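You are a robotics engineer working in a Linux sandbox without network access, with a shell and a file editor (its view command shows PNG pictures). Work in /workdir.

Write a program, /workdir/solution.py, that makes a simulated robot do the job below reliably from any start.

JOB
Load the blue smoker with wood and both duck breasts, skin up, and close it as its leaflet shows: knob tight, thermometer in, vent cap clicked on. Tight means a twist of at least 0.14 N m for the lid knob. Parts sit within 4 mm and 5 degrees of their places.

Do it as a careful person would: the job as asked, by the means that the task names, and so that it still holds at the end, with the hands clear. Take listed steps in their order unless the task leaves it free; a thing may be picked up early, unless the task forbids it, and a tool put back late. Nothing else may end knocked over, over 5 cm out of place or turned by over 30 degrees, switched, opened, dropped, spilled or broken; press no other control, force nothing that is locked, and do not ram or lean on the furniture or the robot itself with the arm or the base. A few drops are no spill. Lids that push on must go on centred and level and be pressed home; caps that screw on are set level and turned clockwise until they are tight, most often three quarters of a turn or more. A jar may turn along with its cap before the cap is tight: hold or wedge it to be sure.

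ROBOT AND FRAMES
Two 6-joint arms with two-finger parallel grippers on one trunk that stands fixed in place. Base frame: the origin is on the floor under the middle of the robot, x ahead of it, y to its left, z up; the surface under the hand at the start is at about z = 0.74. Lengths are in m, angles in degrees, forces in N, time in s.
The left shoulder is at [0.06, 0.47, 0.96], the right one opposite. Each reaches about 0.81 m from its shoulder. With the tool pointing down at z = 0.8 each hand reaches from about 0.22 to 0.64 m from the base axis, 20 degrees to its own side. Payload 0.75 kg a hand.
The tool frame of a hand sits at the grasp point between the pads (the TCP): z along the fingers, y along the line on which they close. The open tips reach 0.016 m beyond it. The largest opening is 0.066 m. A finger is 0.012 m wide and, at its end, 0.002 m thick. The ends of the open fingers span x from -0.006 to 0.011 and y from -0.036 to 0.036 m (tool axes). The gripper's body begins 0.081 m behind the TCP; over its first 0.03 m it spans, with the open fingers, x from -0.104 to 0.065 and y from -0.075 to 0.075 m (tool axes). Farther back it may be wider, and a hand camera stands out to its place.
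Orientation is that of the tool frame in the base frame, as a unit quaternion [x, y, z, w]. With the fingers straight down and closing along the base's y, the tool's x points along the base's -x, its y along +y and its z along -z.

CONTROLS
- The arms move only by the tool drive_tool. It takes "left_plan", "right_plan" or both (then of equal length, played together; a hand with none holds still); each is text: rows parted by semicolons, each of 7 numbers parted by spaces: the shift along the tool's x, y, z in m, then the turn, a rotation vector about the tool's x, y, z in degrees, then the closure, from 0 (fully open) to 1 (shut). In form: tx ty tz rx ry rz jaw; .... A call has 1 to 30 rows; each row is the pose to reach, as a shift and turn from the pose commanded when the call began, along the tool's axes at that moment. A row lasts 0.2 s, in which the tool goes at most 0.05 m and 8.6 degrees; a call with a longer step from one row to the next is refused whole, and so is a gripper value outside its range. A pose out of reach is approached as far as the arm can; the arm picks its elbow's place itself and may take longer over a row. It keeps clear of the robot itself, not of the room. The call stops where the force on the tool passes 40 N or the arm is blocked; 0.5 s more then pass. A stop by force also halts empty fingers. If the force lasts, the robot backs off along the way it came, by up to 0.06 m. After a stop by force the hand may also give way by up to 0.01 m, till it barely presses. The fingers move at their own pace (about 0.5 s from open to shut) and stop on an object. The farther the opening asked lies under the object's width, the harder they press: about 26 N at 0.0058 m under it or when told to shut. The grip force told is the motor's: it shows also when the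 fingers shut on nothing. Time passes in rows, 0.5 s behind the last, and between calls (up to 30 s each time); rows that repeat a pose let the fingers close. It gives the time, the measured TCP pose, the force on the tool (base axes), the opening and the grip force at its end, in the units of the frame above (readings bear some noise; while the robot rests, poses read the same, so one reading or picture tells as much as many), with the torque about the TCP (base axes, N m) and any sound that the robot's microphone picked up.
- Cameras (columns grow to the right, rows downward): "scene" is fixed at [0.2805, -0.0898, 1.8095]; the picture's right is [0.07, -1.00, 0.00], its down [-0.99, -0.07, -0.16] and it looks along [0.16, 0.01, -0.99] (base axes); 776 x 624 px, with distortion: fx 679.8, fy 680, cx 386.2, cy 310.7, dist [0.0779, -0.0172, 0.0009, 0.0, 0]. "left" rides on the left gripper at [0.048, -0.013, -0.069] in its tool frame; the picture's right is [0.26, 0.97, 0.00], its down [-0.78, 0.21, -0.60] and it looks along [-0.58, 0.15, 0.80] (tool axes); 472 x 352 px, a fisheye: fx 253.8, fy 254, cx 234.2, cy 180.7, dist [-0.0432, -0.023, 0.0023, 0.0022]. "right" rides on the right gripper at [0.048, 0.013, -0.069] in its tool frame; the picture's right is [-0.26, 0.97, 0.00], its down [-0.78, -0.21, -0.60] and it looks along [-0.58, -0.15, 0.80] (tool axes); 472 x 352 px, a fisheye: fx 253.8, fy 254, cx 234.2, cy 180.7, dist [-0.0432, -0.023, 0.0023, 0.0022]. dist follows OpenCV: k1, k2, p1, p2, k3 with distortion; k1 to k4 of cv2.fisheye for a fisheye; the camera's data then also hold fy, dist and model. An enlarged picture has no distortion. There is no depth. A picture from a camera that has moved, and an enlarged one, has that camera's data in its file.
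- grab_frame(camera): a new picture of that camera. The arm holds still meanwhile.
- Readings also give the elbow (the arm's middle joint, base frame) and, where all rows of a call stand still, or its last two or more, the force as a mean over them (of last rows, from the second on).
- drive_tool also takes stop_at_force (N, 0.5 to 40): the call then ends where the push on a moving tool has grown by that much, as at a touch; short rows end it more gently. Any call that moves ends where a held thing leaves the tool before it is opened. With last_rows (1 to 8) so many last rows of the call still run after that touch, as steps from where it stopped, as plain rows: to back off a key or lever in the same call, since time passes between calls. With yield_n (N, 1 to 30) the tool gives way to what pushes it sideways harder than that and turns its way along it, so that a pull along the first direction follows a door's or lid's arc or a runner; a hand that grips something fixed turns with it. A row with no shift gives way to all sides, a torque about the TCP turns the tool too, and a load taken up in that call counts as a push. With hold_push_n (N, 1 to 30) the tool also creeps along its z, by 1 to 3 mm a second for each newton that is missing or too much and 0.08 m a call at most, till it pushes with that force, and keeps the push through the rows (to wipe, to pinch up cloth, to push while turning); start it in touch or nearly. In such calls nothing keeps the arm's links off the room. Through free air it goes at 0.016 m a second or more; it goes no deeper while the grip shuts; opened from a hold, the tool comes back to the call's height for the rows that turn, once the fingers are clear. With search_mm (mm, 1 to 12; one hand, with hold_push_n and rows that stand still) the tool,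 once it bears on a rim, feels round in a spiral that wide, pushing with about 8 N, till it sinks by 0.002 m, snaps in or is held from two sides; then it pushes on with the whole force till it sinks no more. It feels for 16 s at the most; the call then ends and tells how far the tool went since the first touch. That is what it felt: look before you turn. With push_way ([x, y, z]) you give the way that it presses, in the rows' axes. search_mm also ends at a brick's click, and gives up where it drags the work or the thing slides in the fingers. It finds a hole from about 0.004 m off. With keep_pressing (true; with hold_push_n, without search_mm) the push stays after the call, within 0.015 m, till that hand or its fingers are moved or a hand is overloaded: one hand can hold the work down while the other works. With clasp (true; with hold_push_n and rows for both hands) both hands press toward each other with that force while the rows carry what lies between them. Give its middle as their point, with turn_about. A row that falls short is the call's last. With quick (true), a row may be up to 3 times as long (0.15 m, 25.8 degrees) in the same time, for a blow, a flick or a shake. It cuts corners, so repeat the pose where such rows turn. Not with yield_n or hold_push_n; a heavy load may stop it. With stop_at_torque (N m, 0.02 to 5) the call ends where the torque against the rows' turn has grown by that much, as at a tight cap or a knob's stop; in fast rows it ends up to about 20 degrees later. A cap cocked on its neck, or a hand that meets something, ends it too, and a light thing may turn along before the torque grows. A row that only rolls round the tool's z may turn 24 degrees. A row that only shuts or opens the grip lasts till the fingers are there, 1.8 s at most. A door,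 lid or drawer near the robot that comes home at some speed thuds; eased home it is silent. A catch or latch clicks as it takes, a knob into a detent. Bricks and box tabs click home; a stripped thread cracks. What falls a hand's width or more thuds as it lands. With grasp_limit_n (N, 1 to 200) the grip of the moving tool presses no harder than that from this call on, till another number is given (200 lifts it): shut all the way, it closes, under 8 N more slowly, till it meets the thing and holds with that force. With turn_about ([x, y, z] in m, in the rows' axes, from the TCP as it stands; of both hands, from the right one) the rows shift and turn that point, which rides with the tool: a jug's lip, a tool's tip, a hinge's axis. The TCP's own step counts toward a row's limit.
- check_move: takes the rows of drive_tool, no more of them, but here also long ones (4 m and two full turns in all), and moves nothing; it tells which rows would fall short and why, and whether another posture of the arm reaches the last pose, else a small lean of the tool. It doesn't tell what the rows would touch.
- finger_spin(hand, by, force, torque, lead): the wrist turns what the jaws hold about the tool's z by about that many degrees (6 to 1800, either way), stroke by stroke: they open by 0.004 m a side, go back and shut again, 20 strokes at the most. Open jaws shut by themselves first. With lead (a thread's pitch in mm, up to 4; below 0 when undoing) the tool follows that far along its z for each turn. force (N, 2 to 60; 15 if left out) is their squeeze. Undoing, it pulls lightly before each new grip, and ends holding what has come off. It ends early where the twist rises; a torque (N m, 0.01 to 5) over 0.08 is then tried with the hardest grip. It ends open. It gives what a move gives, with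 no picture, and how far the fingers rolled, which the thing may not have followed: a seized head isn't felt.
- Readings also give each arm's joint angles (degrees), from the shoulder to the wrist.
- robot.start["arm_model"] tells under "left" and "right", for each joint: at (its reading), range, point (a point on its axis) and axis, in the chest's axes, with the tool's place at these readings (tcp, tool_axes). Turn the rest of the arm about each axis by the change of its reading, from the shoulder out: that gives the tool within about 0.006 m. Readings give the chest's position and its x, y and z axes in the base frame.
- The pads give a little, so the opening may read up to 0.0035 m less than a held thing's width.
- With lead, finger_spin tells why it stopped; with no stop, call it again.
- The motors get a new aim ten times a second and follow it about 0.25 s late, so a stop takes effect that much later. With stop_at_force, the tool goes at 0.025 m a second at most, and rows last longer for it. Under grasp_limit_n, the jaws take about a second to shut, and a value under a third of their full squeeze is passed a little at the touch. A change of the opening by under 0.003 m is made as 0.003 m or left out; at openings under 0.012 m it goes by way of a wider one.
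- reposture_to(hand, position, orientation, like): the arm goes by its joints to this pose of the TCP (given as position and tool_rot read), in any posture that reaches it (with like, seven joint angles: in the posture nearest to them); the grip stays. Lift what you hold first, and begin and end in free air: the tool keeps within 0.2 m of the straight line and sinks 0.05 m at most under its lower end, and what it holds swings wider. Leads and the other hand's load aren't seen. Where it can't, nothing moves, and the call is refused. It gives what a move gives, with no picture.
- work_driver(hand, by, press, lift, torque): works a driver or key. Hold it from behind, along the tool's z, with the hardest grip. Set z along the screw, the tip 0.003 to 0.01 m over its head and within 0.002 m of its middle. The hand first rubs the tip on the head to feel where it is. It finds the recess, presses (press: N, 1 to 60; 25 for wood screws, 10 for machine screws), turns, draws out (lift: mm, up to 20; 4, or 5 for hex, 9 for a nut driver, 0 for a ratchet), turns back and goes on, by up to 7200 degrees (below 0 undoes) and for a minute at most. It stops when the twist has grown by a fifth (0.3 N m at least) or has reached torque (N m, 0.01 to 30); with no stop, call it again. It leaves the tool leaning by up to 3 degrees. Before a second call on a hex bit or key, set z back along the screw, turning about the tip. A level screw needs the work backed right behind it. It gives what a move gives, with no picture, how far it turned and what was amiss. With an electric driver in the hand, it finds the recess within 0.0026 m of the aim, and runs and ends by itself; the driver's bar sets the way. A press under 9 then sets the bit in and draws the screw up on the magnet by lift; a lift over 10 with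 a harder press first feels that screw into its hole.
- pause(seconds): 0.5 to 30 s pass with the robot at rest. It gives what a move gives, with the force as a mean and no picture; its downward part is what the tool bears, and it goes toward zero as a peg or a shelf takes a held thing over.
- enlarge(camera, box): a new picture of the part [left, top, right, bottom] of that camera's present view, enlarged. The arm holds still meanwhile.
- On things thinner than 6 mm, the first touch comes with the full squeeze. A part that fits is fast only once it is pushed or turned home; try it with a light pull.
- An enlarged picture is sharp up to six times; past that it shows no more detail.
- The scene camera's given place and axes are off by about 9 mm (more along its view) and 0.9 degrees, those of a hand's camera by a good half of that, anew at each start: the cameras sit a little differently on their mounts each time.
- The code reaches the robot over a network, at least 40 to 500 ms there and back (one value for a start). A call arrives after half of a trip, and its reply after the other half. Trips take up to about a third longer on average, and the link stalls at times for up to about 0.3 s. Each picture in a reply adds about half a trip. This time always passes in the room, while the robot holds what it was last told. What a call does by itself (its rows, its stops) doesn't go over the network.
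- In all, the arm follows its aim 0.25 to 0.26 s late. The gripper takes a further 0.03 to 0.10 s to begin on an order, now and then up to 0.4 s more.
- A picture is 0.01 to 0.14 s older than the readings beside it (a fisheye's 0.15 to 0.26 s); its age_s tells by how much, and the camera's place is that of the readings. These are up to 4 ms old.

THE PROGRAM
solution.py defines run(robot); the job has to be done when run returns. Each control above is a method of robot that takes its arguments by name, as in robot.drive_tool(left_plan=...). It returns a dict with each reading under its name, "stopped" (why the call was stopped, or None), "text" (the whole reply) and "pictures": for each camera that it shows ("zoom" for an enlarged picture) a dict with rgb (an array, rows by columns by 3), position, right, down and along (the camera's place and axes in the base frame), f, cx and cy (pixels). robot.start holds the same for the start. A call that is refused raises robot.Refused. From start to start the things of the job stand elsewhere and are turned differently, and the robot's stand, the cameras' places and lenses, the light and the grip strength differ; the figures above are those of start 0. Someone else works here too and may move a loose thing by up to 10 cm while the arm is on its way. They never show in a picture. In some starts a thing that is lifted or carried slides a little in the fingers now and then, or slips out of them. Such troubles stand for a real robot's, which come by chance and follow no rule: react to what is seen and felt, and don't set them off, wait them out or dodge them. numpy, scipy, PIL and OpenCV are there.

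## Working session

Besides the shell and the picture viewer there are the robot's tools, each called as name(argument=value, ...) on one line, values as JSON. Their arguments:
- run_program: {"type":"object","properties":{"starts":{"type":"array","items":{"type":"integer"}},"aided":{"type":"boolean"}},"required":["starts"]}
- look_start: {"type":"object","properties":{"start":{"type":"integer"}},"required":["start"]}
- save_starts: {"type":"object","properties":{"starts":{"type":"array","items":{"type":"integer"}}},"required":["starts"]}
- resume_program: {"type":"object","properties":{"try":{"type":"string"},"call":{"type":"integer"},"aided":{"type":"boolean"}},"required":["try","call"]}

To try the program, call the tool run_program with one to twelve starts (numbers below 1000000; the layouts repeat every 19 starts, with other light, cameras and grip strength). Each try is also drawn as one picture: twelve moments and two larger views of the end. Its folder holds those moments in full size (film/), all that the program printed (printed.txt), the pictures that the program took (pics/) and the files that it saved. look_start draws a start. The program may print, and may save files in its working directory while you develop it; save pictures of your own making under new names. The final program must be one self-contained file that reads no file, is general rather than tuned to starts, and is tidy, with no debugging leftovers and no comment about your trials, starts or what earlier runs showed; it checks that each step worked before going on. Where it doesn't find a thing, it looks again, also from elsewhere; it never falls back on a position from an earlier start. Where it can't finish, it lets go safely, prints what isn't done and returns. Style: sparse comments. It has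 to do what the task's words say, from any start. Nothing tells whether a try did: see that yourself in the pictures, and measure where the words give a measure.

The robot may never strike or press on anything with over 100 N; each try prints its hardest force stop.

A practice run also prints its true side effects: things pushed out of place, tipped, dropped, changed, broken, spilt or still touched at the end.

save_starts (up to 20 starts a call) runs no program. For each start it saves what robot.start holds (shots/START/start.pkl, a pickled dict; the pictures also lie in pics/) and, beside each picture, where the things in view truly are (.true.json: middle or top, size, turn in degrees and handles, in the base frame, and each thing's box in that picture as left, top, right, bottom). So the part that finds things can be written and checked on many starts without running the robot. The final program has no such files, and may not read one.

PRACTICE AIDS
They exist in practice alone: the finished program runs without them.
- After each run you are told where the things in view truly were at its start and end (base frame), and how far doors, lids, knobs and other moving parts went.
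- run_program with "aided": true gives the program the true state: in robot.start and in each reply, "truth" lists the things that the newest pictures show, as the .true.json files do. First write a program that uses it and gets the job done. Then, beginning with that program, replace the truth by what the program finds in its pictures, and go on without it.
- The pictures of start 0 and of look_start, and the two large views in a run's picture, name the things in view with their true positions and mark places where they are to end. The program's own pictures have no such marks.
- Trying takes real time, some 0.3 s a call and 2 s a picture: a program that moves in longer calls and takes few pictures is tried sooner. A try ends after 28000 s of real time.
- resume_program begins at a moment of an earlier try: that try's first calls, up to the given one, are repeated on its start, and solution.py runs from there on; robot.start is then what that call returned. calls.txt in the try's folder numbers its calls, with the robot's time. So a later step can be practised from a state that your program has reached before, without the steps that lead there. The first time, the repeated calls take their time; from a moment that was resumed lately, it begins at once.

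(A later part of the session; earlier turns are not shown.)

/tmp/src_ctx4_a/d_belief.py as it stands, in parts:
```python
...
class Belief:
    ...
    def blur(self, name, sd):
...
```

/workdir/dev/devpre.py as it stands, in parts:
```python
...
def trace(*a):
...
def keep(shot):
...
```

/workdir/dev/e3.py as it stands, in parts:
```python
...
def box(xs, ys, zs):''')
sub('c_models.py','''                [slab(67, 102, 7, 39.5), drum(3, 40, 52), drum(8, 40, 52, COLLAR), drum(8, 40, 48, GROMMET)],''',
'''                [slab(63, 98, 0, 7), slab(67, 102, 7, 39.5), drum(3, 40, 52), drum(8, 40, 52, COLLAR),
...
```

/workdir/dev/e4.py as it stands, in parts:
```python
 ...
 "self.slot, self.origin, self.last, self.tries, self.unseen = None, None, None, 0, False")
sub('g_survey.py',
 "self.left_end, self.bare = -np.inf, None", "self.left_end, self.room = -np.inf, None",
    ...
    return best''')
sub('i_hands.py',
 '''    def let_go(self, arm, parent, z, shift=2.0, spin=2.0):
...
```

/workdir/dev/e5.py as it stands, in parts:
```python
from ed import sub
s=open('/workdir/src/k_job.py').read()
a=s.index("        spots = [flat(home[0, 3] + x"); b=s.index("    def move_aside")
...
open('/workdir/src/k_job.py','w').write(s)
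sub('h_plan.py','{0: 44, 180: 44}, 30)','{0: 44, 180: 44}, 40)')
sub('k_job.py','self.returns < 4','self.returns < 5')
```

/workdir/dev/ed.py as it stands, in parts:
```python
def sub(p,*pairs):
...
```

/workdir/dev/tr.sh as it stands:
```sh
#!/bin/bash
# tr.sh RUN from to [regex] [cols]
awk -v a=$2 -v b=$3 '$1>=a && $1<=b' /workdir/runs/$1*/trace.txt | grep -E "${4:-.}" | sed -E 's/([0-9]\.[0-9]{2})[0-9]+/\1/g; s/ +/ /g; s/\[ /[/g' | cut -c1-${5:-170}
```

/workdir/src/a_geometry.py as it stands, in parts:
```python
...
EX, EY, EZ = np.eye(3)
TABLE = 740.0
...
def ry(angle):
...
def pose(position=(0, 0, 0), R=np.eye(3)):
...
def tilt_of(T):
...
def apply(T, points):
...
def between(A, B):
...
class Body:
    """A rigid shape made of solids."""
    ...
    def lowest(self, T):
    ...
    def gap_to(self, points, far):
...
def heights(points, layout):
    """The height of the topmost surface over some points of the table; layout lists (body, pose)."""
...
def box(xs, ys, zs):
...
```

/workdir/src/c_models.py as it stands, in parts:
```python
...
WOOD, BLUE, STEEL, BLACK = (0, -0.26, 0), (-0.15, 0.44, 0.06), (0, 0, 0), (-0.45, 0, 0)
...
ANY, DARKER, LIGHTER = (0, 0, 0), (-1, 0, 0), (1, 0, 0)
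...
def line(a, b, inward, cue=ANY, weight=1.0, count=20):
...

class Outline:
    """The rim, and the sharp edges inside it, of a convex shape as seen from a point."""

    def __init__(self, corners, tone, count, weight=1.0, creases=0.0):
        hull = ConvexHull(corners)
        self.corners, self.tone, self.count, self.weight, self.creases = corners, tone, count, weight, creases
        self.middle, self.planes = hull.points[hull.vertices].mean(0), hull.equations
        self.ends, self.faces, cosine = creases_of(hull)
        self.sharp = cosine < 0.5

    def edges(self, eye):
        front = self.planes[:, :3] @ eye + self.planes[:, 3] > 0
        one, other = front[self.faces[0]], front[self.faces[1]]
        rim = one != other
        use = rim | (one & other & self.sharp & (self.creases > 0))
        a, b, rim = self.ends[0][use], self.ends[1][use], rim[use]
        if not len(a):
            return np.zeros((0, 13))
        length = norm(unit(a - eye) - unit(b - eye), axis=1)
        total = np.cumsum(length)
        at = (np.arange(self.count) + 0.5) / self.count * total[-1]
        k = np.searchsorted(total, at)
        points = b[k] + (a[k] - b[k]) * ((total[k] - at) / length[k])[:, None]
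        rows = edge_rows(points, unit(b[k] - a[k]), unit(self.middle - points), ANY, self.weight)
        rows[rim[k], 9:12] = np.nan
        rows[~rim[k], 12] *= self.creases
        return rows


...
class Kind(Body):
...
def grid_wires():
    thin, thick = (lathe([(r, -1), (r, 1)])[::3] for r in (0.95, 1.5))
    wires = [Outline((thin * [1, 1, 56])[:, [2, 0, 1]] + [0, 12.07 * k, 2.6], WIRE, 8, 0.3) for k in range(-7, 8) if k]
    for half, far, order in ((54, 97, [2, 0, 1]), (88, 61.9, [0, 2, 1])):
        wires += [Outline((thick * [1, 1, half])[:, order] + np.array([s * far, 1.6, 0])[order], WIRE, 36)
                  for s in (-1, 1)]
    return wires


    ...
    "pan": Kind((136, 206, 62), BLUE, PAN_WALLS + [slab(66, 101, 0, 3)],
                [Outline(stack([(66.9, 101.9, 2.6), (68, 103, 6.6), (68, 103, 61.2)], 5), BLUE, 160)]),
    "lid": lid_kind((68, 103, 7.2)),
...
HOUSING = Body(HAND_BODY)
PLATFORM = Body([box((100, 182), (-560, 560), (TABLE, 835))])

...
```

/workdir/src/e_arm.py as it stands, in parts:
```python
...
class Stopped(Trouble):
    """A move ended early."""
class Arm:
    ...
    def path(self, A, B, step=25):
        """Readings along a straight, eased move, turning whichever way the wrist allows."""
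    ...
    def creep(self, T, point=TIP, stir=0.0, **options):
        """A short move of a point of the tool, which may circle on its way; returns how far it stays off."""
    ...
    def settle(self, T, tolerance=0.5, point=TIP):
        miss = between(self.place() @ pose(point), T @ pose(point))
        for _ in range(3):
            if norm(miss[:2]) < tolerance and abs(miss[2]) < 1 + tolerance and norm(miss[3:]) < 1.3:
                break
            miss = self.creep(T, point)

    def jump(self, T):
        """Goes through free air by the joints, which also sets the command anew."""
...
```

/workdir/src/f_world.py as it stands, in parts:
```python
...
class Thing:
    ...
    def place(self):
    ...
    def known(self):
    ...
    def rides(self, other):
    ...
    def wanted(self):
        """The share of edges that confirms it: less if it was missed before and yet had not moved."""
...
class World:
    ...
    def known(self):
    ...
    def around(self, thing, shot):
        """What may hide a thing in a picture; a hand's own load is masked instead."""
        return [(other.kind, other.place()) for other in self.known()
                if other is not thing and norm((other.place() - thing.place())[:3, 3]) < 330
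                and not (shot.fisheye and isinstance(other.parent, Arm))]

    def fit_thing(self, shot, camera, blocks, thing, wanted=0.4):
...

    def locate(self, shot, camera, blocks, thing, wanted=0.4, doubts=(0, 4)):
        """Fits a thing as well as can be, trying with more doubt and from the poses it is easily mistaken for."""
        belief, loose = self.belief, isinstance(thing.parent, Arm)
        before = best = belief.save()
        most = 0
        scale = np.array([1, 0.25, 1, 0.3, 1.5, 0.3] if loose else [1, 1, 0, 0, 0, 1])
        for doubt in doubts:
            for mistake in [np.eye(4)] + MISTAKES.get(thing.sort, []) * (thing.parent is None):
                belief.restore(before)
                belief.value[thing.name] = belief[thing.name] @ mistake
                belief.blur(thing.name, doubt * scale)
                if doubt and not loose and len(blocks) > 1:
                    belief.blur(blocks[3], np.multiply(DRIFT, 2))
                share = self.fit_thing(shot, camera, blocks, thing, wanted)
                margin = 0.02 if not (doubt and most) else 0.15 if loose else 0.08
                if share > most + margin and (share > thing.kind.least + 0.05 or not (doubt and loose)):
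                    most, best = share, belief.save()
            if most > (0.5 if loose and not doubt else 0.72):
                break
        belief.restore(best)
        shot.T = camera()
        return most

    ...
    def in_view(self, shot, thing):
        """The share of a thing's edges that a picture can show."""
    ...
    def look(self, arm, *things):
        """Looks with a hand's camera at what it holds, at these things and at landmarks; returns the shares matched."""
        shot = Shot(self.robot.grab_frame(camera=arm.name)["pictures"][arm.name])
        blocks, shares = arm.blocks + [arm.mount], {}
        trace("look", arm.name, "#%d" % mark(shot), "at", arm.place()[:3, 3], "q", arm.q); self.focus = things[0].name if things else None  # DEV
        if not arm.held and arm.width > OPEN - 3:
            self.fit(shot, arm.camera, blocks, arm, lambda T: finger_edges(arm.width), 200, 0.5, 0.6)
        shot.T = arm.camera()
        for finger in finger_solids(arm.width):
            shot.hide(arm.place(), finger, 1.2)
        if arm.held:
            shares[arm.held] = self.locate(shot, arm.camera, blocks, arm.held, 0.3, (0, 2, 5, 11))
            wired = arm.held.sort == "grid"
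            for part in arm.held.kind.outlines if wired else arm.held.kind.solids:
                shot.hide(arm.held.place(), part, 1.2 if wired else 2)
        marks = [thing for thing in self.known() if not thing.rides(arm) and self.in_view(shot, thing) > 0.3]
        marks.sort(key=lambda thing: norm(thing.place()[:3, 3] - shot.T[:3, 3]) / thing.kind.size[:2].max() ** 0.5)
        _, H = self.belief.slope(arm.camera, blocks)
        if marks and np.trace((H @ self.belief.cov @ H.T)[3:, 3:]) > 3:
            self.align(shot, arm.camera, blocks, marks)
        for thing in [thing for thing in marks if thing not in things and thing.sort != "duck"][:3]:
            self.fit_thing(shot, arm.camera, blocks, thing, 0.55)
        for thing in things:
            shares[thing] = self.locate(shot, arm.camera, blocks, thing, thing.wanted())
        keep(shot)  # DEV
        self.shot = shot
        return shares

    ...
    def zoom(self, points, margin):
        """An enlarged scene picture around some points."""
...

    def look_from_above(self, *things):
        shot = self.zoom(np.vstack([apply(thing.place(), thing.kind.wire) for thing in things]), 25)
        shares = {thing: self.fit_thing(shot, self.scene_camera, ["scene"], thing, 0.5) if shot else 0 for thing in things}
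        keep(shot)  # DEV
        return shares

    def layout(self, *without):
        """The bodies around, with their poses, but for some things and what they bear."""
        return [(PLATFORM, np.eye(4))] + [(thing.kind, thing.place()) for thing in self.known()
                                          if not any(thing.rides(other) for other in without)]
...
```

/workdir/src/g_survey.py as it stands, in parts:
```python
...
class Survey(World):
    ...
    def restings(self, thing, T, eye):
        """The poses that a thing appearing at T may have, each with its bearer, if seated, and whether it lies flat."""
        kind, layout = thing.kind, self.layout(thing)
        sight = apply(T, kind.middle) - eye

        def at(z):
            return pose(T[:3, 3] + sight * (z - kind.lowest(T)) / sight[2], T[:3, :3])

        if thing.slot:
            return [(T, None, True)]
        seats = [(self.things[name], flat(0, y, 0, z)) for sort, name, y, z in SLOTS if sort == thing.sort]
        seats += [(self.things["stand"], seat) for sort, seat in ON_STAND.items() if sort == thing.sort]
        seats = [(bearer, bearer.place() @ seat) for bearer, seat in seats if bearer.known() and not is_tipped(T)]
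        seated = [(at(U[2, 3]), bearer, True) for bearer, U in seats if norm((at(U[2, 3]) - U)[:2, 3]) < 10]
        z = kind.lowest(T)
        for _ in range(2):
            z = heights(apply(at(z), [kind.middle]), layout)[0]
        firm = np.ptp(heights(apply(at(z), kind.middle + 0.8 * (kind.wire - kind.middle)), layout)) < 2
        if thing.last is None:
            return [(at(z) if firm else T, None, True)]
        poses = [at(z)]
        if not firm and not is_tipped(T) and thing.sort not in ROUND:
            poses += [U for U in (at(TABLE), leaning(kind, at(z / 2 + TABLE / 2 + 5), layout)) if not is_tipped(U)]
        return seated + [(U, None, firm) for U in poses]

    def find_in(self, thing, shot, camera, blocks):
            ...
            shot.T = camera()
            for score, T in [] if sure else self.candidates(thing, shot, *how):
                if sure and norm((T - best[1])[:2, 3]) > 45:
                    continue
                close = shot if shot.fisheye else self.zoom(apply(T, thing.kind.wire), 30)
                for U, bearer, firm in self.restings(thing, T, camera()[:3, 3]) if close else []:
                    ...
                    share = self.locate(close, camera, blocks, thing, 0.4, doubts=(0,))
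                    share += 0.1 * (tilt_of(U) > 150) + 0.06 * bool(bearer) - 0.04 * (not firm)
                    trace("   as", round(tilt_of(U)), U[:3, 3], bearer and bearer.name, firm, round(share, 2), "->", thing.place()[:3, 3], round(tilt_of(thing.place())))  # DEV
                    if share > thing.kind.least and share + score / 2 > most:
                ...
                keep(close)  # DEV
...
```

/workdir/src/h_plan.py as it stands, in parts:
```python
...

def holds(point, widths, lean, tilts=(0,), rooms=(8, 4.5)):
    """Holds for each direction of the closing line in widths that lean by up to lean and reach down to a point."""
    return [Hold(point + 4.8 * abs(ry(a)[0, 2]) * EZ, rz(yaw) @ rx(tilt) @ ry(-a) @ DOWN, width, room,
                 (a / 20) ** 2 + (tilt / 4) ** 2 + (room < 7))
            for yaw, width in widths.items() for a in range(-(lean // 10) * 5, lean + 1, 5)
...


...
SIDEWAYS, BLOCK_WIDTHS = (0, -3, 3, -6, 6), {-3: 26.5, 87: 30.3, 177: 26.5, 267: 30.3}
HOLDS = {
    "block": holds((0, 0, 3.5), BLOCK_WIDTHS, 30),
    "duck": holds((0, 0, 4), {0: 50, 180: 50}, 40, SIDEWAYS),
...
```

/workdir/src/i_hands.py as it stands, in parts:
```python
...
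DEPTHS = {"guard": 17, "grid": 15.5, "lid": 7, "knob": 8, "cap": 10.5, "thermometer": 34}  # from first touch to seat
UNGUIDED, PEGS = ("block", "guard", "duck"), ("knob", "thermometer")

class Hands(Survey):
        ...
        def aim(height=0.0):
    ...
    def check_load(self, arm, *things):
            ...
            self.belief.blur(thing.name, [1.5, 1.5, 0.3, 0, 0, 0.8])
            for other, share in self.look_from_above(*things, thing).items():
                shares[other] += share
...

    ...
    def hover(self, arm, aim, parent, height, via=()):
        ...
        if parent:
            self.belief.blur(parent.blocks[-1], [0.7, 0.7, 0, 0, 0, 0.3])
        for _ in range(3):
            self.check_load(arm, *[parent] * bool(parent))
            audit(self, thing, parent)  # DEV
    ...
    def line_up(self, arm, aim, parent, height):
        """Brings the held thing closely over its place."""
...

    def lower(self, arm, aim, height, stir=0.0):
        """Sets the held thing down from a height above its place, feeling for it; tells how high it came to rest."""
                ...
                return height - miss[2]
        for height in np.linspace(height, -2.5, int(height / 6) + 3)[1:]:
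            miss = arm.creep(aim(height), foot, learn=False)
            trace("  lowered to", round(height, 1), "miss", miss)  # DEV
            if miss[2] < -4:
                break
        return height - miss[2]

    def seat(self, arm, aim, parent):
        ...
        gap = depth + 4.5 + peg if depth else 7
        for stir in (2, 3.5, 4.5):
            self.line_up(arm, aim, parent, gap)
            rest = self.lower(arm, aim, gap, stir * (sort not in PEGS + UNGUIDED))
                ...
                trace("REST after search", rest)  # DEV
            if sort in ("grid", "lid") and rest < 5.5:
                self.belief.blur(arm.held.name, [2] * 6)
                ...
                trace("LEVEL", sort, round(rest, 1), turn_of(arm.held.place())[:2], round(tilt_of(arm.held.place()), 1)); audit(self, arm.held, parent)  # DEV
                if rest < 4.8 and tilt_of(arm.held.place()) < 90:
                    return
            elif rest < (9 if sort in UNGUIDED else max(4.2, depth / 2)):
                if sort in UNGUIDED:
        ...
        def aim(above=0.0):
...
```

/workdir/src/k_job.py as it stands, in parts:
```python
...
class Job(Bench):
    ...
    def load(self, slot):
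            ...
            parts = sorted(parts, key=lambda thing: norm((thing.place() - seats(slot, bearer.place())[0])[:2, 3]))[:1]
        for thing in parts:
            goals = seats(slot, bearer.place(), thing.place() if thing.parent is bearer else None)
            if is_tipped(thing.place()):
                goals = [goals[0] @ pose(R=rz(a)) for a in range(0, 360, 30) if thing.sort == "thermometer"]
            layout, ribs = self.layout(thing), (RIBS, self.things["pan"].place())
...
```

```bash
cd /workdir; cat dev/lib.py; cat dev/bench.py; cat dev/sv.py; cat dev/main_d.py
```

```text
import glob,pickle,sys,json
DBG=[]
for _f in sorted(glob.glob('/workdir/src/[a-y]_*.py')): exec(compile(open(_f).read(),_f,'exec'))
np.set_printoptions(precision=2,suppress=True,linewidth=170)
NAMES={'smoker pan':'pan','cherry wood block':'block','drip guard':'guard','wire smoker grid':'grid','cured duck breast':'duck','smoker lid':'lid','lid thermometer':'thermometer','lid knob':'knob','vent cap':'cap','thermometer stand':'stand','narrow meat board':'board'}
def tpose(t): return flat(t['centre'][0]*1000,t['centre'][1]*1000,t['yaw'],t['foot_top_z'][0]*1000)
def readT(r,h): return pose(np.array(r[h+'_position'])*1000,Rotation.from_quat(r[h+'_tool_rot']).as_matrix())
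def readq(r,h):
    side=1 if h=='left' else -1
    q=np.array(r[h+'_joint angles'])[[0,1,3,4,5,6]]*[-side,1,1,-side,1,-side]
    J=jacobian(side,q)/.04; e=between(fk(side,q),readT(r,h))/.04
    return q+np.linalg.solve(J.T@J+np.eye(6)/.035**2,J.T@e)
def show(shot,dbg=(),k=1,gamma=.65,mask=False,crop=0):
    im=(255*(shot.lens['rgb'][:,:,::-1]/255)**gamma).astype('u1')
    if mask: im[shot.free==0]=im[shot.free==0]//2+np.array([60,0,60],'u1')
    im=cv2.resize(im,None,fx=k,fy=k,interpolation=cv2.INTER_CUBIC if k>1 else cv2.INTER_AREA); U=[]
    for s,u,w in dbg:
        if s is not shot: continue
        U.append(u)
        for x,a in zip(u,w): cv2.circle(im,(int((x[0]+.5)*k*8-4),int((x[1]+.5)*k*8-4)),8,(0,255,0) if a>.3 else (0,0,255),-1,cv2.LINE_AA,3)
    if crop and U:
        U=np.vstack(U)*k; lo=np.maximum(0,U.min(0)-crop).astype(int); hi=(U.max(0)+crop).astype(int); im=im[lo[1]:hi[1],lo[0]:hi[0]]
    return im
def pack(ims,W=1500,out='/workdir/dev/v.png'):
    rows=[];cur=[]
    for i in ims:
        if cur and sum(x.shape[1]+4 for x in cur)+i.shape[1]>W: rows.append(cur);cur=[]
        cur.append(i)
    rows.append(cur); o=[]
    for r in rows:
        H=max(x.shape[0] for x in r); o.append(np.hstack([np.pad(x,((0,H+4-x.shape[0]),(0,4),(0,0))) for x in r]))
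    W=max(m.shape[1] for m in o); cv2.imwrite(out,np.vstack([np.pad(m,((0,0),(0,W-m.shape[1]),(0,0))) for m in o]))
def label(im,t):
    im=np.ascontiguousarray(im); cv2.putText(im,t,(3,13),0,.45,(0,0,0),3); cv2.putText(im,t,(3,13),0,.45,(0,255,255),1); return im
exec(open('/workdir/dev/devpre.py').read())
VERB=[0]; np.set_printoptions(precision=2)
def trace(*a):
    if VERB[0]: print(*a)
def keep(shot): pass
World.focus=None
class R: pass
def start_world(st,cls=None):
    r=R(); r.start=pickle.load(open(f'/workdir/shots/{st}/start.pkl','rb')); return (cls or World)(r)
# collects zoom shots that show a sort well
from lib import *
from sv import load
import os
def collect(runs,sort,per=4,fish=False,cond=None):
    out=[]
    for run in runs:
        c=[]
        for f in sorted(glob.glob(f'/workdir/runs/{run}*/shot*.pkl')):
            d=pickle.load(open(f,'rb'))
            if (d['lens'].get('model')=='fisheye')!=fish or (not fish and d['lens']['f']<1300): continue
            s,T,p=d['state'][sort]; tr=[t for t in d['truth'] if NAMES.get(t['name'])==sort]
            if not tr or norm(np.array(tr[0]['centre'][:2])*1000-T[:2,3])>25 or abs(tr[0]['foot_top_z'][0]*1000-T[2,3])>4 or (sort=='pan' and p): continue
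            if cond and not cond(d): continue
            sh=Shot(d['lens']); sh.T=d['T']; u=sh.project(apply(T,KINDS[sort].wire))
            if fish or ((u>0)&(u<sh.size)).all(): c.append(int(f[-7:-4]))
        out+=[(run,c[i]) for i in sorted(set(np.linspace(0,len(c)-1,per).astype(int)))] if c else []
    return out
RUNS=[os.path.basename(d) for d in sorted(glob.glob('/workdir/runs/03[0-9]*')+glob.glob('/workdir/runs/029*'))]
if __name__=='__main__':
    S={s:collect(RUNS,s,6 if s=='pan' else 4) for s in ('pan','grid','guard')}; pickle.dump(S,open('sets.pkl','wb')); print({k:len(v) for k,v in S.items()})
# sv.py RUN k n1 n2 ... : overlay of the fits of shots
from lib import *
def load(run,n):
    d=pickle.load(open(glob.glob(f'/workdir/runs/{run}*/shot{n:03d}.pkl')[0],'rb')); s=Shot(d['lens']); s.T=d['T']; s.d=d; s.free0=s.free.copy(); s.free=np.unpackbits(d["free"])[:s.free.size].reshape(s.free.shape); return s
if __name__=='__main__':
    ims=[]
    for a in sys.argv[3:]:
        n,*b=a.split(':'); s=load(sys.argv[1],int(n)); k=float(sys.argv[2])
        im=show(s,[(s,u,w) for u,w in s.d['dbg']],k)
        if b: l,t,r,bt=[int(int(v)*k) for v in b[0].split(',')]; im=im[t:bt,l:r]
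        ims.append(label(im,n))
    pack(ims)

# forced drops: {sort: (index of the lift of that sort, share of the way)}
PLANS = {
 0: {'block': (1, .5), 'duck': (0, .5), 'knob': (0, .4), 'cap': (0, .3), 'thermometer': (0, .3)},
 1: {'stand': (0, .5), 'guard': (1, .5), 'grid': (0, .5), 'lid': (0, .4)},
}
class Dropper(Job):
    def carry(s, arm, goal, margin):
        sort = arm.held.sort; n = s.lifts[sort] = s.lifts.get(sort, -1) + 1
        if sort not in s.plan or s.plan[sort][0] != n: return super().carry(arm, goal, margin)
        go = arm.go
        def cut(T, step=25, **k):
            if step != 20: return go(T, step, **k)
            path = arm.path(arm.place(), T, step); arm.follow(path[:max(1, int(len(path) * s.plan[sort][1]))])
            trace('FORCED DROP', sort, arm.held.place()[:3, 3]); arm.open(arm.hold.release); arm.shut(200); raise Stopped('forced drop of the ' + sort)
        arm.go = cut
        try: super().carry(arm, goal, margin)
        finally: del arm.go
def run(robot):
    robot=Spy(robot); trace('cwd', os.getcwd())
    j=_JOB[0]=load_state(Dropper,robot,*RESUME) if RESUME else Dropper(robot)
    m = re.search(r'start(\d+)', os.getcwd()); k = int(m.group(1)) if m else int(j.arms[0].q[0] * 10)
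    j.lifts = {}; j.plan = PLANS[k % len(PLANS)]; trace('PLAN', j.plan)
    do_job(j); trace('END real',round(time.time()-_T0),'cpu',round(time.process_time()))
```

```bash
cd /workdir/dev; cp -r ../src /tmp/src_034; cat bt.py; for f in b7 b8 b9; do echo "--- $f"; cat $f.py; done
```

```text
from lib import *
from sv import load
from cal import CAM,others,truth_of
S=pickle.load(open('sets.pkl','rb'))
PLATFORM.tone=(-0.3,0,0)
def bench(sort,variants,show_worst=0,starts=((2,1.5,.7),(-2,-1.5,-.7),(0,0,0)),sub=1,tilt=.2):
    R={k:[] for k in variants}; names=[]
    for run,n in S[sort][::sub]:
        s=load(run,n); t=truth_of(s,sort)
        if not t: continue
        G=CAM[run]@inv(s.T); s.T=CAM[run]; eye=s.T[:3,3]; T=tpose(t)
        T=flat(*T[:2,3],yaw_of(T)+wrap(yaw_of(G@s.d['state'][sort][1])-yaw_of(T),180),T[2,3])
        o=[(k,at_height(G@U,U[2,3])) for k,U in others(s,sort)]; names.append((run,n,T[:3,3].round()))
        for k,(kind,plat) in variants.items():
            oo=o+[(PLATFORM,np.eye(4))]*plat; r=[]
            for dx,dy,da in starts:
                U=nudge(T,np.array([dx,dy,0,0,0,da])); ray=np.r_[U[:3,3]-eye,0,0,0]*.3/200
                step,_,share,count=fit_edges(s,lambda V:visible_edges(kind,V,eye,oo),U,np.diag([2,2,.4,tilt,tilt,1])**2+np.outer(ray,ray),2); DBG.clear()
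                V=nudge(U,step); m=[0,0,kind.size[2]*.8]; a,b=apply(V,m),apply(T,m); a=eye+(a-eye)*(b[2]-eye[2])/(a[2]-eye[2])
                r.append(np.r_[(a-b)[:2],share,step[2]])
            R[k].append(r)
    for k,r in R.items():
        r=np.array(r); e=norm(r[...,:2],axis=2)
        print('%-14s mean'%k,r[...,:2].mean((0,1)),'rms',np.sqrt((r[...,:2]**2).mean((0,1))),'>1.5: %.2f >2: %.2f max %.1f'%((e>1.5).mean(),(e>2).mean(),e.max()),'share pct',np.percentile(r[...,2],[0,5,25,50]),'dz %.1f sd %.1f'%(r[...,3].mean(),r[...,3].std()),flush=True)
        for i in np.argsort(-e.max(1))[:show_worst]: print('     ',*names[i],r[i,:,:3].round(1).tolist())
    return R,names
--- b7
from bench import *
S=pickle.load(open('sets.pkl','rb'))
free=lambda d: all(a[2][0,3]<120 for a in d['arms']) and not d['state']['pan'][2]
S['gridin']=collect(RUNS,'grid',2,cond=lambda d:free(d) and d['state']['grid'][2]=='pan' and not any(d['state'][k][2] for k in('duck 1','duck 2')))
S['gridout']=collect(RUNS,'grid',1,cond=lambda d:free(d) and not d['state']['grid'][2])
pickle.dump(S,open('sets.pkl','wb')); print({k:len(v) for k,v in S.items()})
--- b8
from b1 import *
g=KINDS['grid']
def grid(r=.95,R=1.5,p=12.07,z=2.6,fx=61.9,fy=97,w=.3,tab=.7,tone=WIRE):
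    thin, thick = (lathe([(r, -1), (r, 1)])[::3] for r in (r, R))
    wires = [Outline((thin * [1, 1, 56])[:, [2, 0, 1]] + [0, p * k, z], tone, 8, w) for k in range(-7, 8) if k]
    for half, far, order in ((54, fy, [2, 0, 1]), (88, fx, [0, 2, 1])):
        wires += [Outline((thick * [1, 1, half])[:, order] + np.array([s * far, 1.6, 0])[order], tone, 36) for s in (-1, 1)]
    return Kind(g.size,g.tone,g.solids,wires+[Outline(stack([(19.8, 1.3, 3), (19.8, 1.3, 29.3)]), WOOD, 30, tab, 1)]),1
if __name__=='__main__':
  S['grid']=S[sys.argv[1]]
  bench('grid',{'base':grid(),'r1.15':grid(r=1.15),'r.75':grid(r=.75),'R1.3':grid(R=1.3),'R1.7':grid(R=1.7),'p12':grid(p=12),'p12.14':grid(p=12.14),'fy96.6':grid(fy=96.6),'fx61.5':grid(fx=61.5),'tone':grid(tone=(1.5,0,0))},0,starts=((1,.7,.2),))
--- b9
from b8 import *
S['grid']=S[sys.argv[1]]
b=dict(r=.75,R=1.3,fx=61.6,fy=96.6,p=12.05)
bench('grid',{str(k):grid(**(b|k)) for k in [{},{'R':1.1},{'fy':96.3},{'fx':61.3},{'p':12},{'r':.6},{'z':1.6},{'w':.2}]},0,starts=((1,.7,.2),))
```

```bash
cd /workdir/runs; for r in 034_start30 034_start32 034_start38; do echo == $r; cat $r/printed.txt | head -20; grep -nE "FIND pan|FIND grid" $r/trace.txt | cut -c1-200 | head -8; done
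```

```text
== 034_start30
The block is 3.0 mm and 0.0 degrees off its place.
The block is 2.8 mm and 2.3 degrees off its place.
The grid is 1.7 mm and 0.4 degrees off its place.
Setback: the grid is nowhere to be seen.
Setback: no hand can bring the grid.
Setback: no hand can bring the grid.
Setback: no hand can bring the grid.
Setback: no hand can bring the grid.
Setback: no hand can bring the grid.
Not done: put in the grid, put in the duck, put in the duck, put in the lid, put in the knob, put in the cap, put in the thermometer, tighten the knob, click the cap on, put the stand back.
9:4 FIND pan None [(0.69, array([608.,  58.]), 0), (0.3, array([556., -50.]), 0), (0.24, array([540., 106.]), 0), (0.23, array([562., 194.]), 0)]
23:7 FIND grid None [(0.69, array([ 544., -264.]), 0), (0.41, array([ 634., -274.]), 0), (0.39, array([ 518., -390.]), 0), (0.39, array([ 424., -266.]), 0)]
1718:550 FIND grid area [(0.74, array([300., -54.]), 0), (0.51, array([280.,  74.]), 0), (0.47, array([ 276., -188.]), 0), (0.42, array([204., -72.]), 0)]
== 034_start32
The block is 2.8 mm and 0.5 degrees off its place.
The block is 3.8 mm and 0.9 degrees off its place.
Setback: the right arm stopped: stopped in row 5 (right hand): the force on the tool passed its limit at 40 N (the readings are from after the stop); the commanded pose is now the measured one.
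The block is 2.9 mm and 0.4 degrees off its place.
The block is 0.9 mm and 1.6 degrees off its place.
The block is 0.5 mm and 0.4 degrees off its place.
Setback: the right arm stopped: stopped in row 11 (right hand): the force on the tool passed its limit at 40 N (the readings are from after the stop); the commanded pose is now the measured one.
Setback: no hand can bring the block.
Setback: no hand can bring the block.
Setback: no hand can bring the block.
Setback: no hand can bring the block.
Not done: put in the block, put in the block, put in the block, put in the guard, put in the grid, put in the duck, put in the duck, put in the lid, put in the knob, put in the cap, put in the thermometer, tighten the knob, click the cap on, put the stand back.
9:4 FIND pan None [(0.69, array([596., 178.]), 0), (0.3, array([500., 158.]), 0), (0.16, array([584., -84.]), 0), (0.15, array([414., 166.]), 0)]
32:10 FIND grid None [(0.66, array([ 616., -144.]), 0), (0.35, array([ 510., -190.]), 0), (0.32, array([ 484., -304.]), 0), (0.32, array([394., 202.]), 0)]
== 034_start38
The block is 2.6 mm and 0.0 degrees off its place.
The block is 1.2 mm and 0.3 degrees off its place.
Setback: the fingers closed to 0 mm on the pan.
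Setback: the fingers meet something beside the block.
Setback: the right arm stopped: stopped in row 5 (right hand): the force on the tool passed its limit at 40 N (the readings are from after the stop); the commanded pose is now the measured one.
Setback: the block is not where it was.
Setback: no hand can slide the pan.
Setback: no hand can slide the pan.
Setback: no hand can slide the pan.
Setback: no hand can slide the pan.
Setback: no hand can slide the pan.
Setback: no hand can slide the pan.
Not done: put in the block, put in the block, put in the block, put in the guard, put in the grid, put in the duck, put in the duck, put in the lid, put in the knob, put in the cap, put in the thermometer, tighten the knob, click the cap on, put the stand back.
9:4 FIND pan None [(0.59, array([600., -24.]), 0), (0.32, array([ 628., -154.]), 0), (0.21, array([466., -52.]), 0), (0.17, array([ 556., -200.]), 0)]
24:7 FIND grid None [(0.72, array([ 616., -350.]), 0), (0.41, array([ 518., -322.]), 0), (0.4, array([ 538., -416.]), 0), (0.39, array([402., -26.]), 0)]
982:317 FIND pan area [(0.84, array([ 296., -130.]), 0), (0.59, array([ 280., -248.]), 0), (0.53, array([280.,   4.]), 0), (0.38, array([232., -68.]), 0)]
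1003:321 FIND pan area [(0.84, array([ 296., -130.]), 0), (0.72, array([612., 154.]), 0), (0.62, array([ 606., -520.]), 0), (0.6, array([ 520., -518.]), 0)]
```

```bash
cd /workdir/dev; ./tr.sh 034_start38 310 332 "FIND|as |SURVEY|AUDIT|INSPECT|fit pan|!!!" 190 | head -60
```

```text
313 AUDIT block 2 vs world err [-0.2 -4.8 0.5] yaw -1.1 tilt est 0.0 true 0 
316 SURVEY #105
316 fit pan BAD 0.12 19 [0.1 -0.1 -0.6 -0. -0. 0. ] sd [0.4 0.5 1.8 0.2 0.2 0.2]
317 fit pan BAD 0.47 75 [0.4 -0.2 -1. -0. 0. -0. ] sd [0.4 0.5 1.8 0.2 0.2 0.2]
317 FIND pan area [(0.84, array([296., -130.]), 0), (0.59, array([280., -248.]), 0), (0.53, array([280., 4.]), 0), (0.38, array([232., -68.]), 0)]
318 fit pan ok 0.47 75 [1.5 -0.9 -0.2 -0. 0. 1.3] sd [8.2 8.2 1.8 0.2 0.2 3.2]
318 as 0 [296. -129.9 740. ] None True 0.47 -> [297.5 -130.8 740. ] 0
319 fit pan BAD 0.29 37 [-3.3 0.1 -0.1 -0. 0. -2.8] sd [8.2 8.2 1.9 0.2 0.2 3.2]
319 as 0 [280. -247.9 740. ] None True 0.0 -> [280. -247.9 740. ] 0
320 fit pan ok 0.51 72 [3.8 6.2 -0.8 5.6 2.5 0.6] sd [8.2 8.2 4.4 7. 7. 3.2]
320 as 0 [280. 4. 740.] None False 0.47 -> [283.7 10.2 739.3] 6
320 fit pan ok 0.51 72 [3.8 6.2 -0.8 5.6 2.5 0.6] sd [8.2 8.2 4.4 7. 7. 3.2]
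320 as 0 [280. 4. 740.] None False 0.47 -> [283.7 10.2 739.3] 6
320 fit pan ok 0.5 84 [-0.9 0.5 0.9 -11.1 -1.9 2.6] sd [8.2 8.2 4.4 7. 7. 3.2]
320 as 25 [280. 4.2 792.2] None False 0.46 -> [279.1 4.7 793. ] 24
321 fit pan BAD 0.07 9 [0.7 0.2 0.3 -0.5 -1.7 -0.8] sd [8.2 8.2 4.4 7. 7. 3.2]
321 as 0 [232. -67.9 740. ] None False -0.04 -> [232. -67.9 740. ] 0
321 fit pan BAD 0.07 9 [0.7 0.2 0.3 -0.5 -1.7 -0.8] sd [8.2 8.2 4.4 7. 7. 3.2]
321 as 0 [232. -67.9 740. ] None False -0.04 -> [232. -67.9 740. ] 0
321 fit pan BAD 0.15 13 [3.8 8.3 0.4 -5. -0.6 -0.3] sd [8.2 8.2 4.4 7. 7. 3.2]
321 as 32 [232.2 -67.4 812. ] None False -0.04 -> [232.2 -67.4 812. ] 32
321 FIND pan area [(0.84, array([296., -130.]), 0), (0.72, array([612., 154.]), 0), (0.62, array([606., -520.]), 0), (0.6, array([520., -518.]), 0)]
322 fit pan ok 0.47 75 [1.5 -0.9 -0.3 -0. 0. 1.3] sd [8.2 8.2 1.8 0.2 0.2 3.2]
322 as 0 [296. -130. 740.] None True 0.47 -> [297.5 -130.8 740. ] 0
323 fit pan ok 0.47 75 [0.9 1.6 -1.3 0.5 1.4 1.8] sd [8.2 8.2 4.3 7. 7. 3.2]
323 as 0 [599.1 149.9 779.6] None False 0.43 -> [600. 151.5 778.6] 2
323 fit pan ok 0.65 100 [-18.2 -3.2 -5.2 1.6 8.1 2.8] sd [8.2 8.2 4.4 7. 7. 3.2]
323 as 0 [612. 154. 740.] None False 0.61 -> [593.6 150.8 735.4] 8
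323 fit pan BAD 0.28 43 [-4.6 -1.7 -0.7 -0.9 -2.5 1.9] sd [8.2 8.2 4.3 7. 7. 3.2]
323 as 9 [603.9 151.4 792.1] None False -0.04 -> [603.9 151.4 792.1] 9
324 fit pan ok 0.46 74 [-2.2 -2.2 -0.1 -0. -0. 1.3] sd [8.2 8.2 1.8 0.2 0.2 3.2]
324 as 0 [606. -520. 740.] None True 0.46 -> [603.8 -522.2 740. ] 0
325 fit pan ok 0.47 75 [2. -3.1 -0.1 0. 0. 1.2] sd [8.2 8.2 1.9 0.2 0.2 3.2]
325 as 0 [520. -518. 740.] None True 0.47 -> [522. -521. 740.] 0
325 AUDIT pan vs world err [304. 277. -4.9] yaw 4.8 tilt est 8.2 true 0 
326 fit pan ok 0.68 105 [0.9 0.3 -2.4 -0. -0.5 -0.1] sd [2.2 1.6 3.9 0.5 1.4 0.7]
326 fit pan ok 0.67 102 [1.1 0.3 -2.8 -0.1 -0.5 -0.1] sd [4.6 4.3 3.9 0.5 1.4 4.1]
326 INSPECT block 1 0 [-0.8 0.9 3.5] 1.2 0.3
326 AUDIT block 1 vs pan err [-39.7 -139.6 4.1] yaw -11.3 tilt est 7.7 true 0 true rel [-141. 38. -0.5] yaw 11.0
329 fit pan ok 0.55 18 [-6.2 8.4 -6.9 0.2 1.4 2. ] sd [18.6 22.5 22.8 3.5 3.2 3. ]
329 fit pan BAD 0.53 33 [0. 0. -0. -0.2 -0.1 0.1] sd [3.2 2.7 3.4 1.7 1.3 1.2]
331 fit pan ok 0.65 37 [0.2 0.7 -0.4 -0.1 -0. 0.3] sd [2. 1.4 2.8 0.9 1.1 0.7]
331 fit pan ok 0.65 35 [-0.6 1.2 -2.2 0.1 -0.1 0.3] sd [5. 4.8 3.5 1. 1.2 4.1]
```

```bash
cd /workdir/dev; cat > /tmp/e1.py <<'EOF'
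import sys; sys.path.insert(0,'/workdir/dev')
from ed import sub
sub('c_models.py',
'''class Outline:''','''def frame(x, y, z, cue, weight):
    return [side for s in (-1, 1) for side in (line([s * x, 6 - y, z], [s * x, y - 6, z], -s * EX, cue, weight, 26),
                                               line([6 - x, s * y, z], [x - 6, s * y, z], -s * EY, cue, weight, 16))]


class Outline:''',
'for r in (0.95, 1.5))','for r in (0.8, 1.35))',
'[0, 12.07 * k, 2.6]','[0, 12.03 * k, 2.6]',
'((54, 97, [2, 0, 1]), (88, 61.9, [0, 2, 1]))','((54, 96.7, [2, 0, 1]), (88, 61.7, [0, 2, 1]))',
'''(68, 103, 61.2)], 5), BLUE, 160)]),''','''(68, 103, 61.2)], 5), BLUE, 160)],
                frame(65.3, 100.3, 62, DARKER, 1) + frame(67.8, 102.8, 61.5, ANY, 0.6)),''',
'PLATFORM = Body([box((100, 182), (-560, 560), (TABLE, 835))])','PLATFORM = Kind((82, 1120, 95), BLACK, [box((100, 182), (-560, 560), (TABLE, 835))], [])')
sub('e_arm.py',
'''            miss = self.creep(T, point)

''','''            last, miss = miss, self.creep(T, point)
            if attempt and max(last[2], miss[2]) < -4:
                raise Stopped(f"the {self.name} hand bears on something")

''',
'''        for _ in range(3):
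            if norm(miss[:2]) < tolerance''','''        for attempt in range(3):
            if norm(miss[:2]) < tolerance''')
sub('f_world.py',
'''        return [(other.kind, other.place()) for other in self.known()
                if other is not thing and norm((other.place() - thing.place())[:3, 3]) < 330
                and not (shot.fisheye and isinstance(other.parent, Arm))]''',
'''        near = [other for other in self.known()
                if other is not thing and norm((other.place() - thing.place())[:3, 3]) < 330
                and not (shot.fisheye and isinstance(other.parent, Arm))]
        return [(PLATFORM, pose(6 * EX))] + [(other.kind, other.place()) for other in near]''',
'wanted=0.4, doubts=(0, 4)):','wanted=0.4, doubts=(0, 4), enough=0.72):',
'if most > (0.5 if loose and not doubt else 0.72):','if most > (0.5 if loose and not doubt else enough):',
'shares[thing] = self.locate(shot, arm.camera, blocks, thing, thing.wanted())','shares[thing] = self.locate(shot, arm.camera, blocks, thing, thing.wanted(), enough=0.45 if arm.held else 0.72)',
'''    def look_from_above(self, *things):
        shot = self.zoom(np.vstack([apply(thing.place(), thing.kind.wire) for thing in things]), 25)
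        shares = {thing: self.fit_thing(shot, self.scene_camera, ["scene"], thing, 0.5) if shot else 0 for thing in things}
        keep(shot)  # DEV
        return shares
''','''    def look_from_above(self, *things):
        """Fits the first thing on an enlarged scene picture and only checks the others; returns the shares matched."""
        shot, shares = self.zoom(np.vstack([apply(thing.place(), thing.kind.wire) for thing in things]), 25), {}
        for thing in things:
            share = self.fit_thing(shot, self.scene_camera, ["scene"], thing, 2 if shares else 0.5) if shot else 0
            shares[thing] = share * (share > 0.5)
        keep(shot)  # DEV
        return shares
''')
sub('g_survey.py',
'''        z = kind.lowest(T)
        for _ in range(2):''','''        cocked = [(U @ pose([11 * s, 0, 21.6], ry(-23 * s)), None, False) for _, U in seats for s in (-1, 1)
                  if thing.sort == "guard" and norm((T - U)[:2, 3]) < 30]  # with one skirt on a ledge
        z = kind.lowest(T)
        for _ in range(2):''',
'return seated + [(U, None, firm) for U in poses]','''return seated + cocked + [(U, None, firm) for U in poses]

    def clashes(self, thing, bearer):
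        """Whether a thing would stand inside another one."""
        core = apply(thing.place(), thing.kind.middle + 0.6 * (thing.kind.wire - thing.kind.middle))
        return any(other.kind.gap_to(apply(inv(other.place()), core), 1) < -5 for other in self.known()
                   if not (other.slot or other.rides(thing) or other is bearer))''',
'''                    share += 0.1 * (tilt_of(U) > 150) + 0.06 * bool(bearer) - 0.04 * (not firm)
''','''                    share *= min(1, 2 * self.in_view(close, thing)) * (not self.clashes(thing, bearer))
                    stayed = thing.last is not None and norm(between(thing.last, thing.place())[:3]) < 6
                    share += 0.1 * (tilt_of(U) > 150) + 0.08 * stayed + 0.06 * bool(bearer) - 0.04 * (not firm)
''')
sub('h_plan.py',
'def holds(point, widths, lean, tilts=(0,), rooms=(8, 4.5)):','def holds(point, widths, lean, tilts=(0,), rooms=(8, 4.5), cost=0):',
'(a / 20) ** 2 + (tilt / 4) ** 2 + (room < 7))','cost + (a / 20) ** 2 + (tilt / 4) ** 2 + (room < 7))',
'"block": holds((0, 0, 3.5), BLOCK_WIDTHS, 30),','"block": holds((0, 0, 3.5), BLOCK_WIDTHS, 30) + holds((0, 0, 7.5), BLOCK_WIDTHS, 30, cost=3),')
sub('i_hands.py',
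'self.look_from_above(*things, thing).items()','self.look_from_above(thing, *things).items()',
'[0.7, 0.7, 0, 0, 0, 0.3]','[0.4, 0.4, 0, 0, 0, 0.2]',
'def lower(self, arm, aim, height, stir=0.0):','def lower(self, arm, aim, height, stir=0.0, end=-2.5):',
'''        for height in np.linspace(height, -2.5, int(height / 6) + 3)[1:]:
            miss = arm.creep(aim(height), foot, learn=False)
            trace("  lowered to", round(height, 1), "miss", miss)  # DEV
            if miss[2] < -4:
                break
        return height - miss[2]
''','''        heights, step = np.linspace(height, end, int((height - end) / 6 + 2.6), retstep=True)
        rest = np.inf
        for height in heights[1:]:
            last, rest = rest, height - arm.creep(aim(height), foot, learn=False)[2]
            trace("  lowered to", round(height, 1), "rest", round(rest, 1), between(arm.place() @ pose(foot), aim(height) @ pose(foot)))  # DEV
            if rest > height + 4 and rest > last + 0.6 * step:
                break
        return rest
'''.replace('heights','levels'),
'''        for stir in (2, 3.5, 4.5):
''','''        if sort == "guard":  # its skirts have to pass the ledges first
            self.line_up(arm, aim, parent, 48)
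            self.lower(arm, aim, 48, end=gap + 2)
        for stir in (2, 3.5, 4.5):
''',
'tilt_of(arm.held.place()) < 90:','tilt_of(arm.held.place()) < LEVEL[sort]:',
'if sort in ("grid", "lid") and rest < 5.5:','if sort in LEVEL and rest < 5.5:',
'elif rest < (9 if sort in UNGUIDED else max(4.2, depth / 2)):','elif rest < RESTS.get(sort, 0):',
'UNGUIDED, PEGS =','''RESTS = {"block": 7, "guard": 5, "duck": 9, "knob": 4.2, "cap": 5.2, "thermometer": 17}  # higher is not in the seat
LEVEL = {"grid": 2.5, "lid": 1.6}
UNGUIDED, PEGS =''')
sub('k_job.py',
'''        for thing in parts:
            self.belief.blur(thing.name, [2, 2, 0, 0, 0, 1.5])
            seen = self.locate(shot, self.scene_camera, ["scene"], thing, 0.4)
''','''        for thing in [thing for thing in parts if self.in_view(shot, thing) > 0.3]:
            self.belief.blur(thing.name, [2, 2, 0, 0, 0, 1.5])
            seen = self.locate(shot, self.scene_camera, ["scene"], thing, min(0.4, thing.wanted()))
''')
EOF
python3 /tmp/e1.py && ./build.sh main_a.py; grep -h "REST" ../runs/03[0-4]*/trace.txt | awk '{print $3, $4, $5}' | sed -E 's/([0-9]\.[0-9])[0-9]+/\1/g' | awk '{k=$1; v=$2; if($1=="after"){k="after";v=$3}; a[k]=a[k]" "v} END{for(k in a) print k":"a[k]}'
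```

```text
2225 solution.py
grid: 13.1 0.5 -0.3 -2.1 1.3 -0.1 1.8 7.7 1.9 13.8 -0.3 2.0 1.2 2.9 0.3 0.3 0.3
guard: 1.0 0.4 0.9 1.3 0.8 0.9 0.7 2.0 0.7 -0.2 1.2 0.7 -0.1 0.7 0.7
after: -1.6 -0.0 -1.6 -2.1 -4.2 -0.2
cap: -0.6 -1.4 -0.8 -1.5 -1.0 -1.1 -1.1
block: 1.2 -0.2 1.0 -0.6 2.8 0.9 1.7 6.4 6.4 6.5 2.0 0.0 0.3 0.4 2.2 1.7 2.5 -0.0 1.6 1.5 0.2 1.1 1.0 0.1 2.1 0.6 1.4 1.7 1.4 -0.3 1.0 1.0 2.2 -0.3 0.9 0.2 0.1 1.0 1.0 0.0 1.2 1.9 0.1 -0.1 0.0 -0.9 2.2 2.3 0.0 0.1 1.1 2.2 0.3 1.0 2.3
thermometer: 30.9 29.9 26.4 29.6 -0.4 -0.4 0.2 -1.7
lid: 0.2 0.8 -0.3 1.0 0.7 0.2 1.0 5.4 5.6 2.1 0.2 -1.1
knob: -0.6 6.4 -0.6 6.3 -1.1 -0.6 -0.3 -0.5 -0.7 -1.3
duck: -1.7 -1.5 -0.6 -0.2 -0.4 -0.7 -0.1 0.1 -0.5 -0.1 -1.0 -2.3 -0.5 -0.6 0.8 0.3 0.3 -1.3 -0.2 8.5
```

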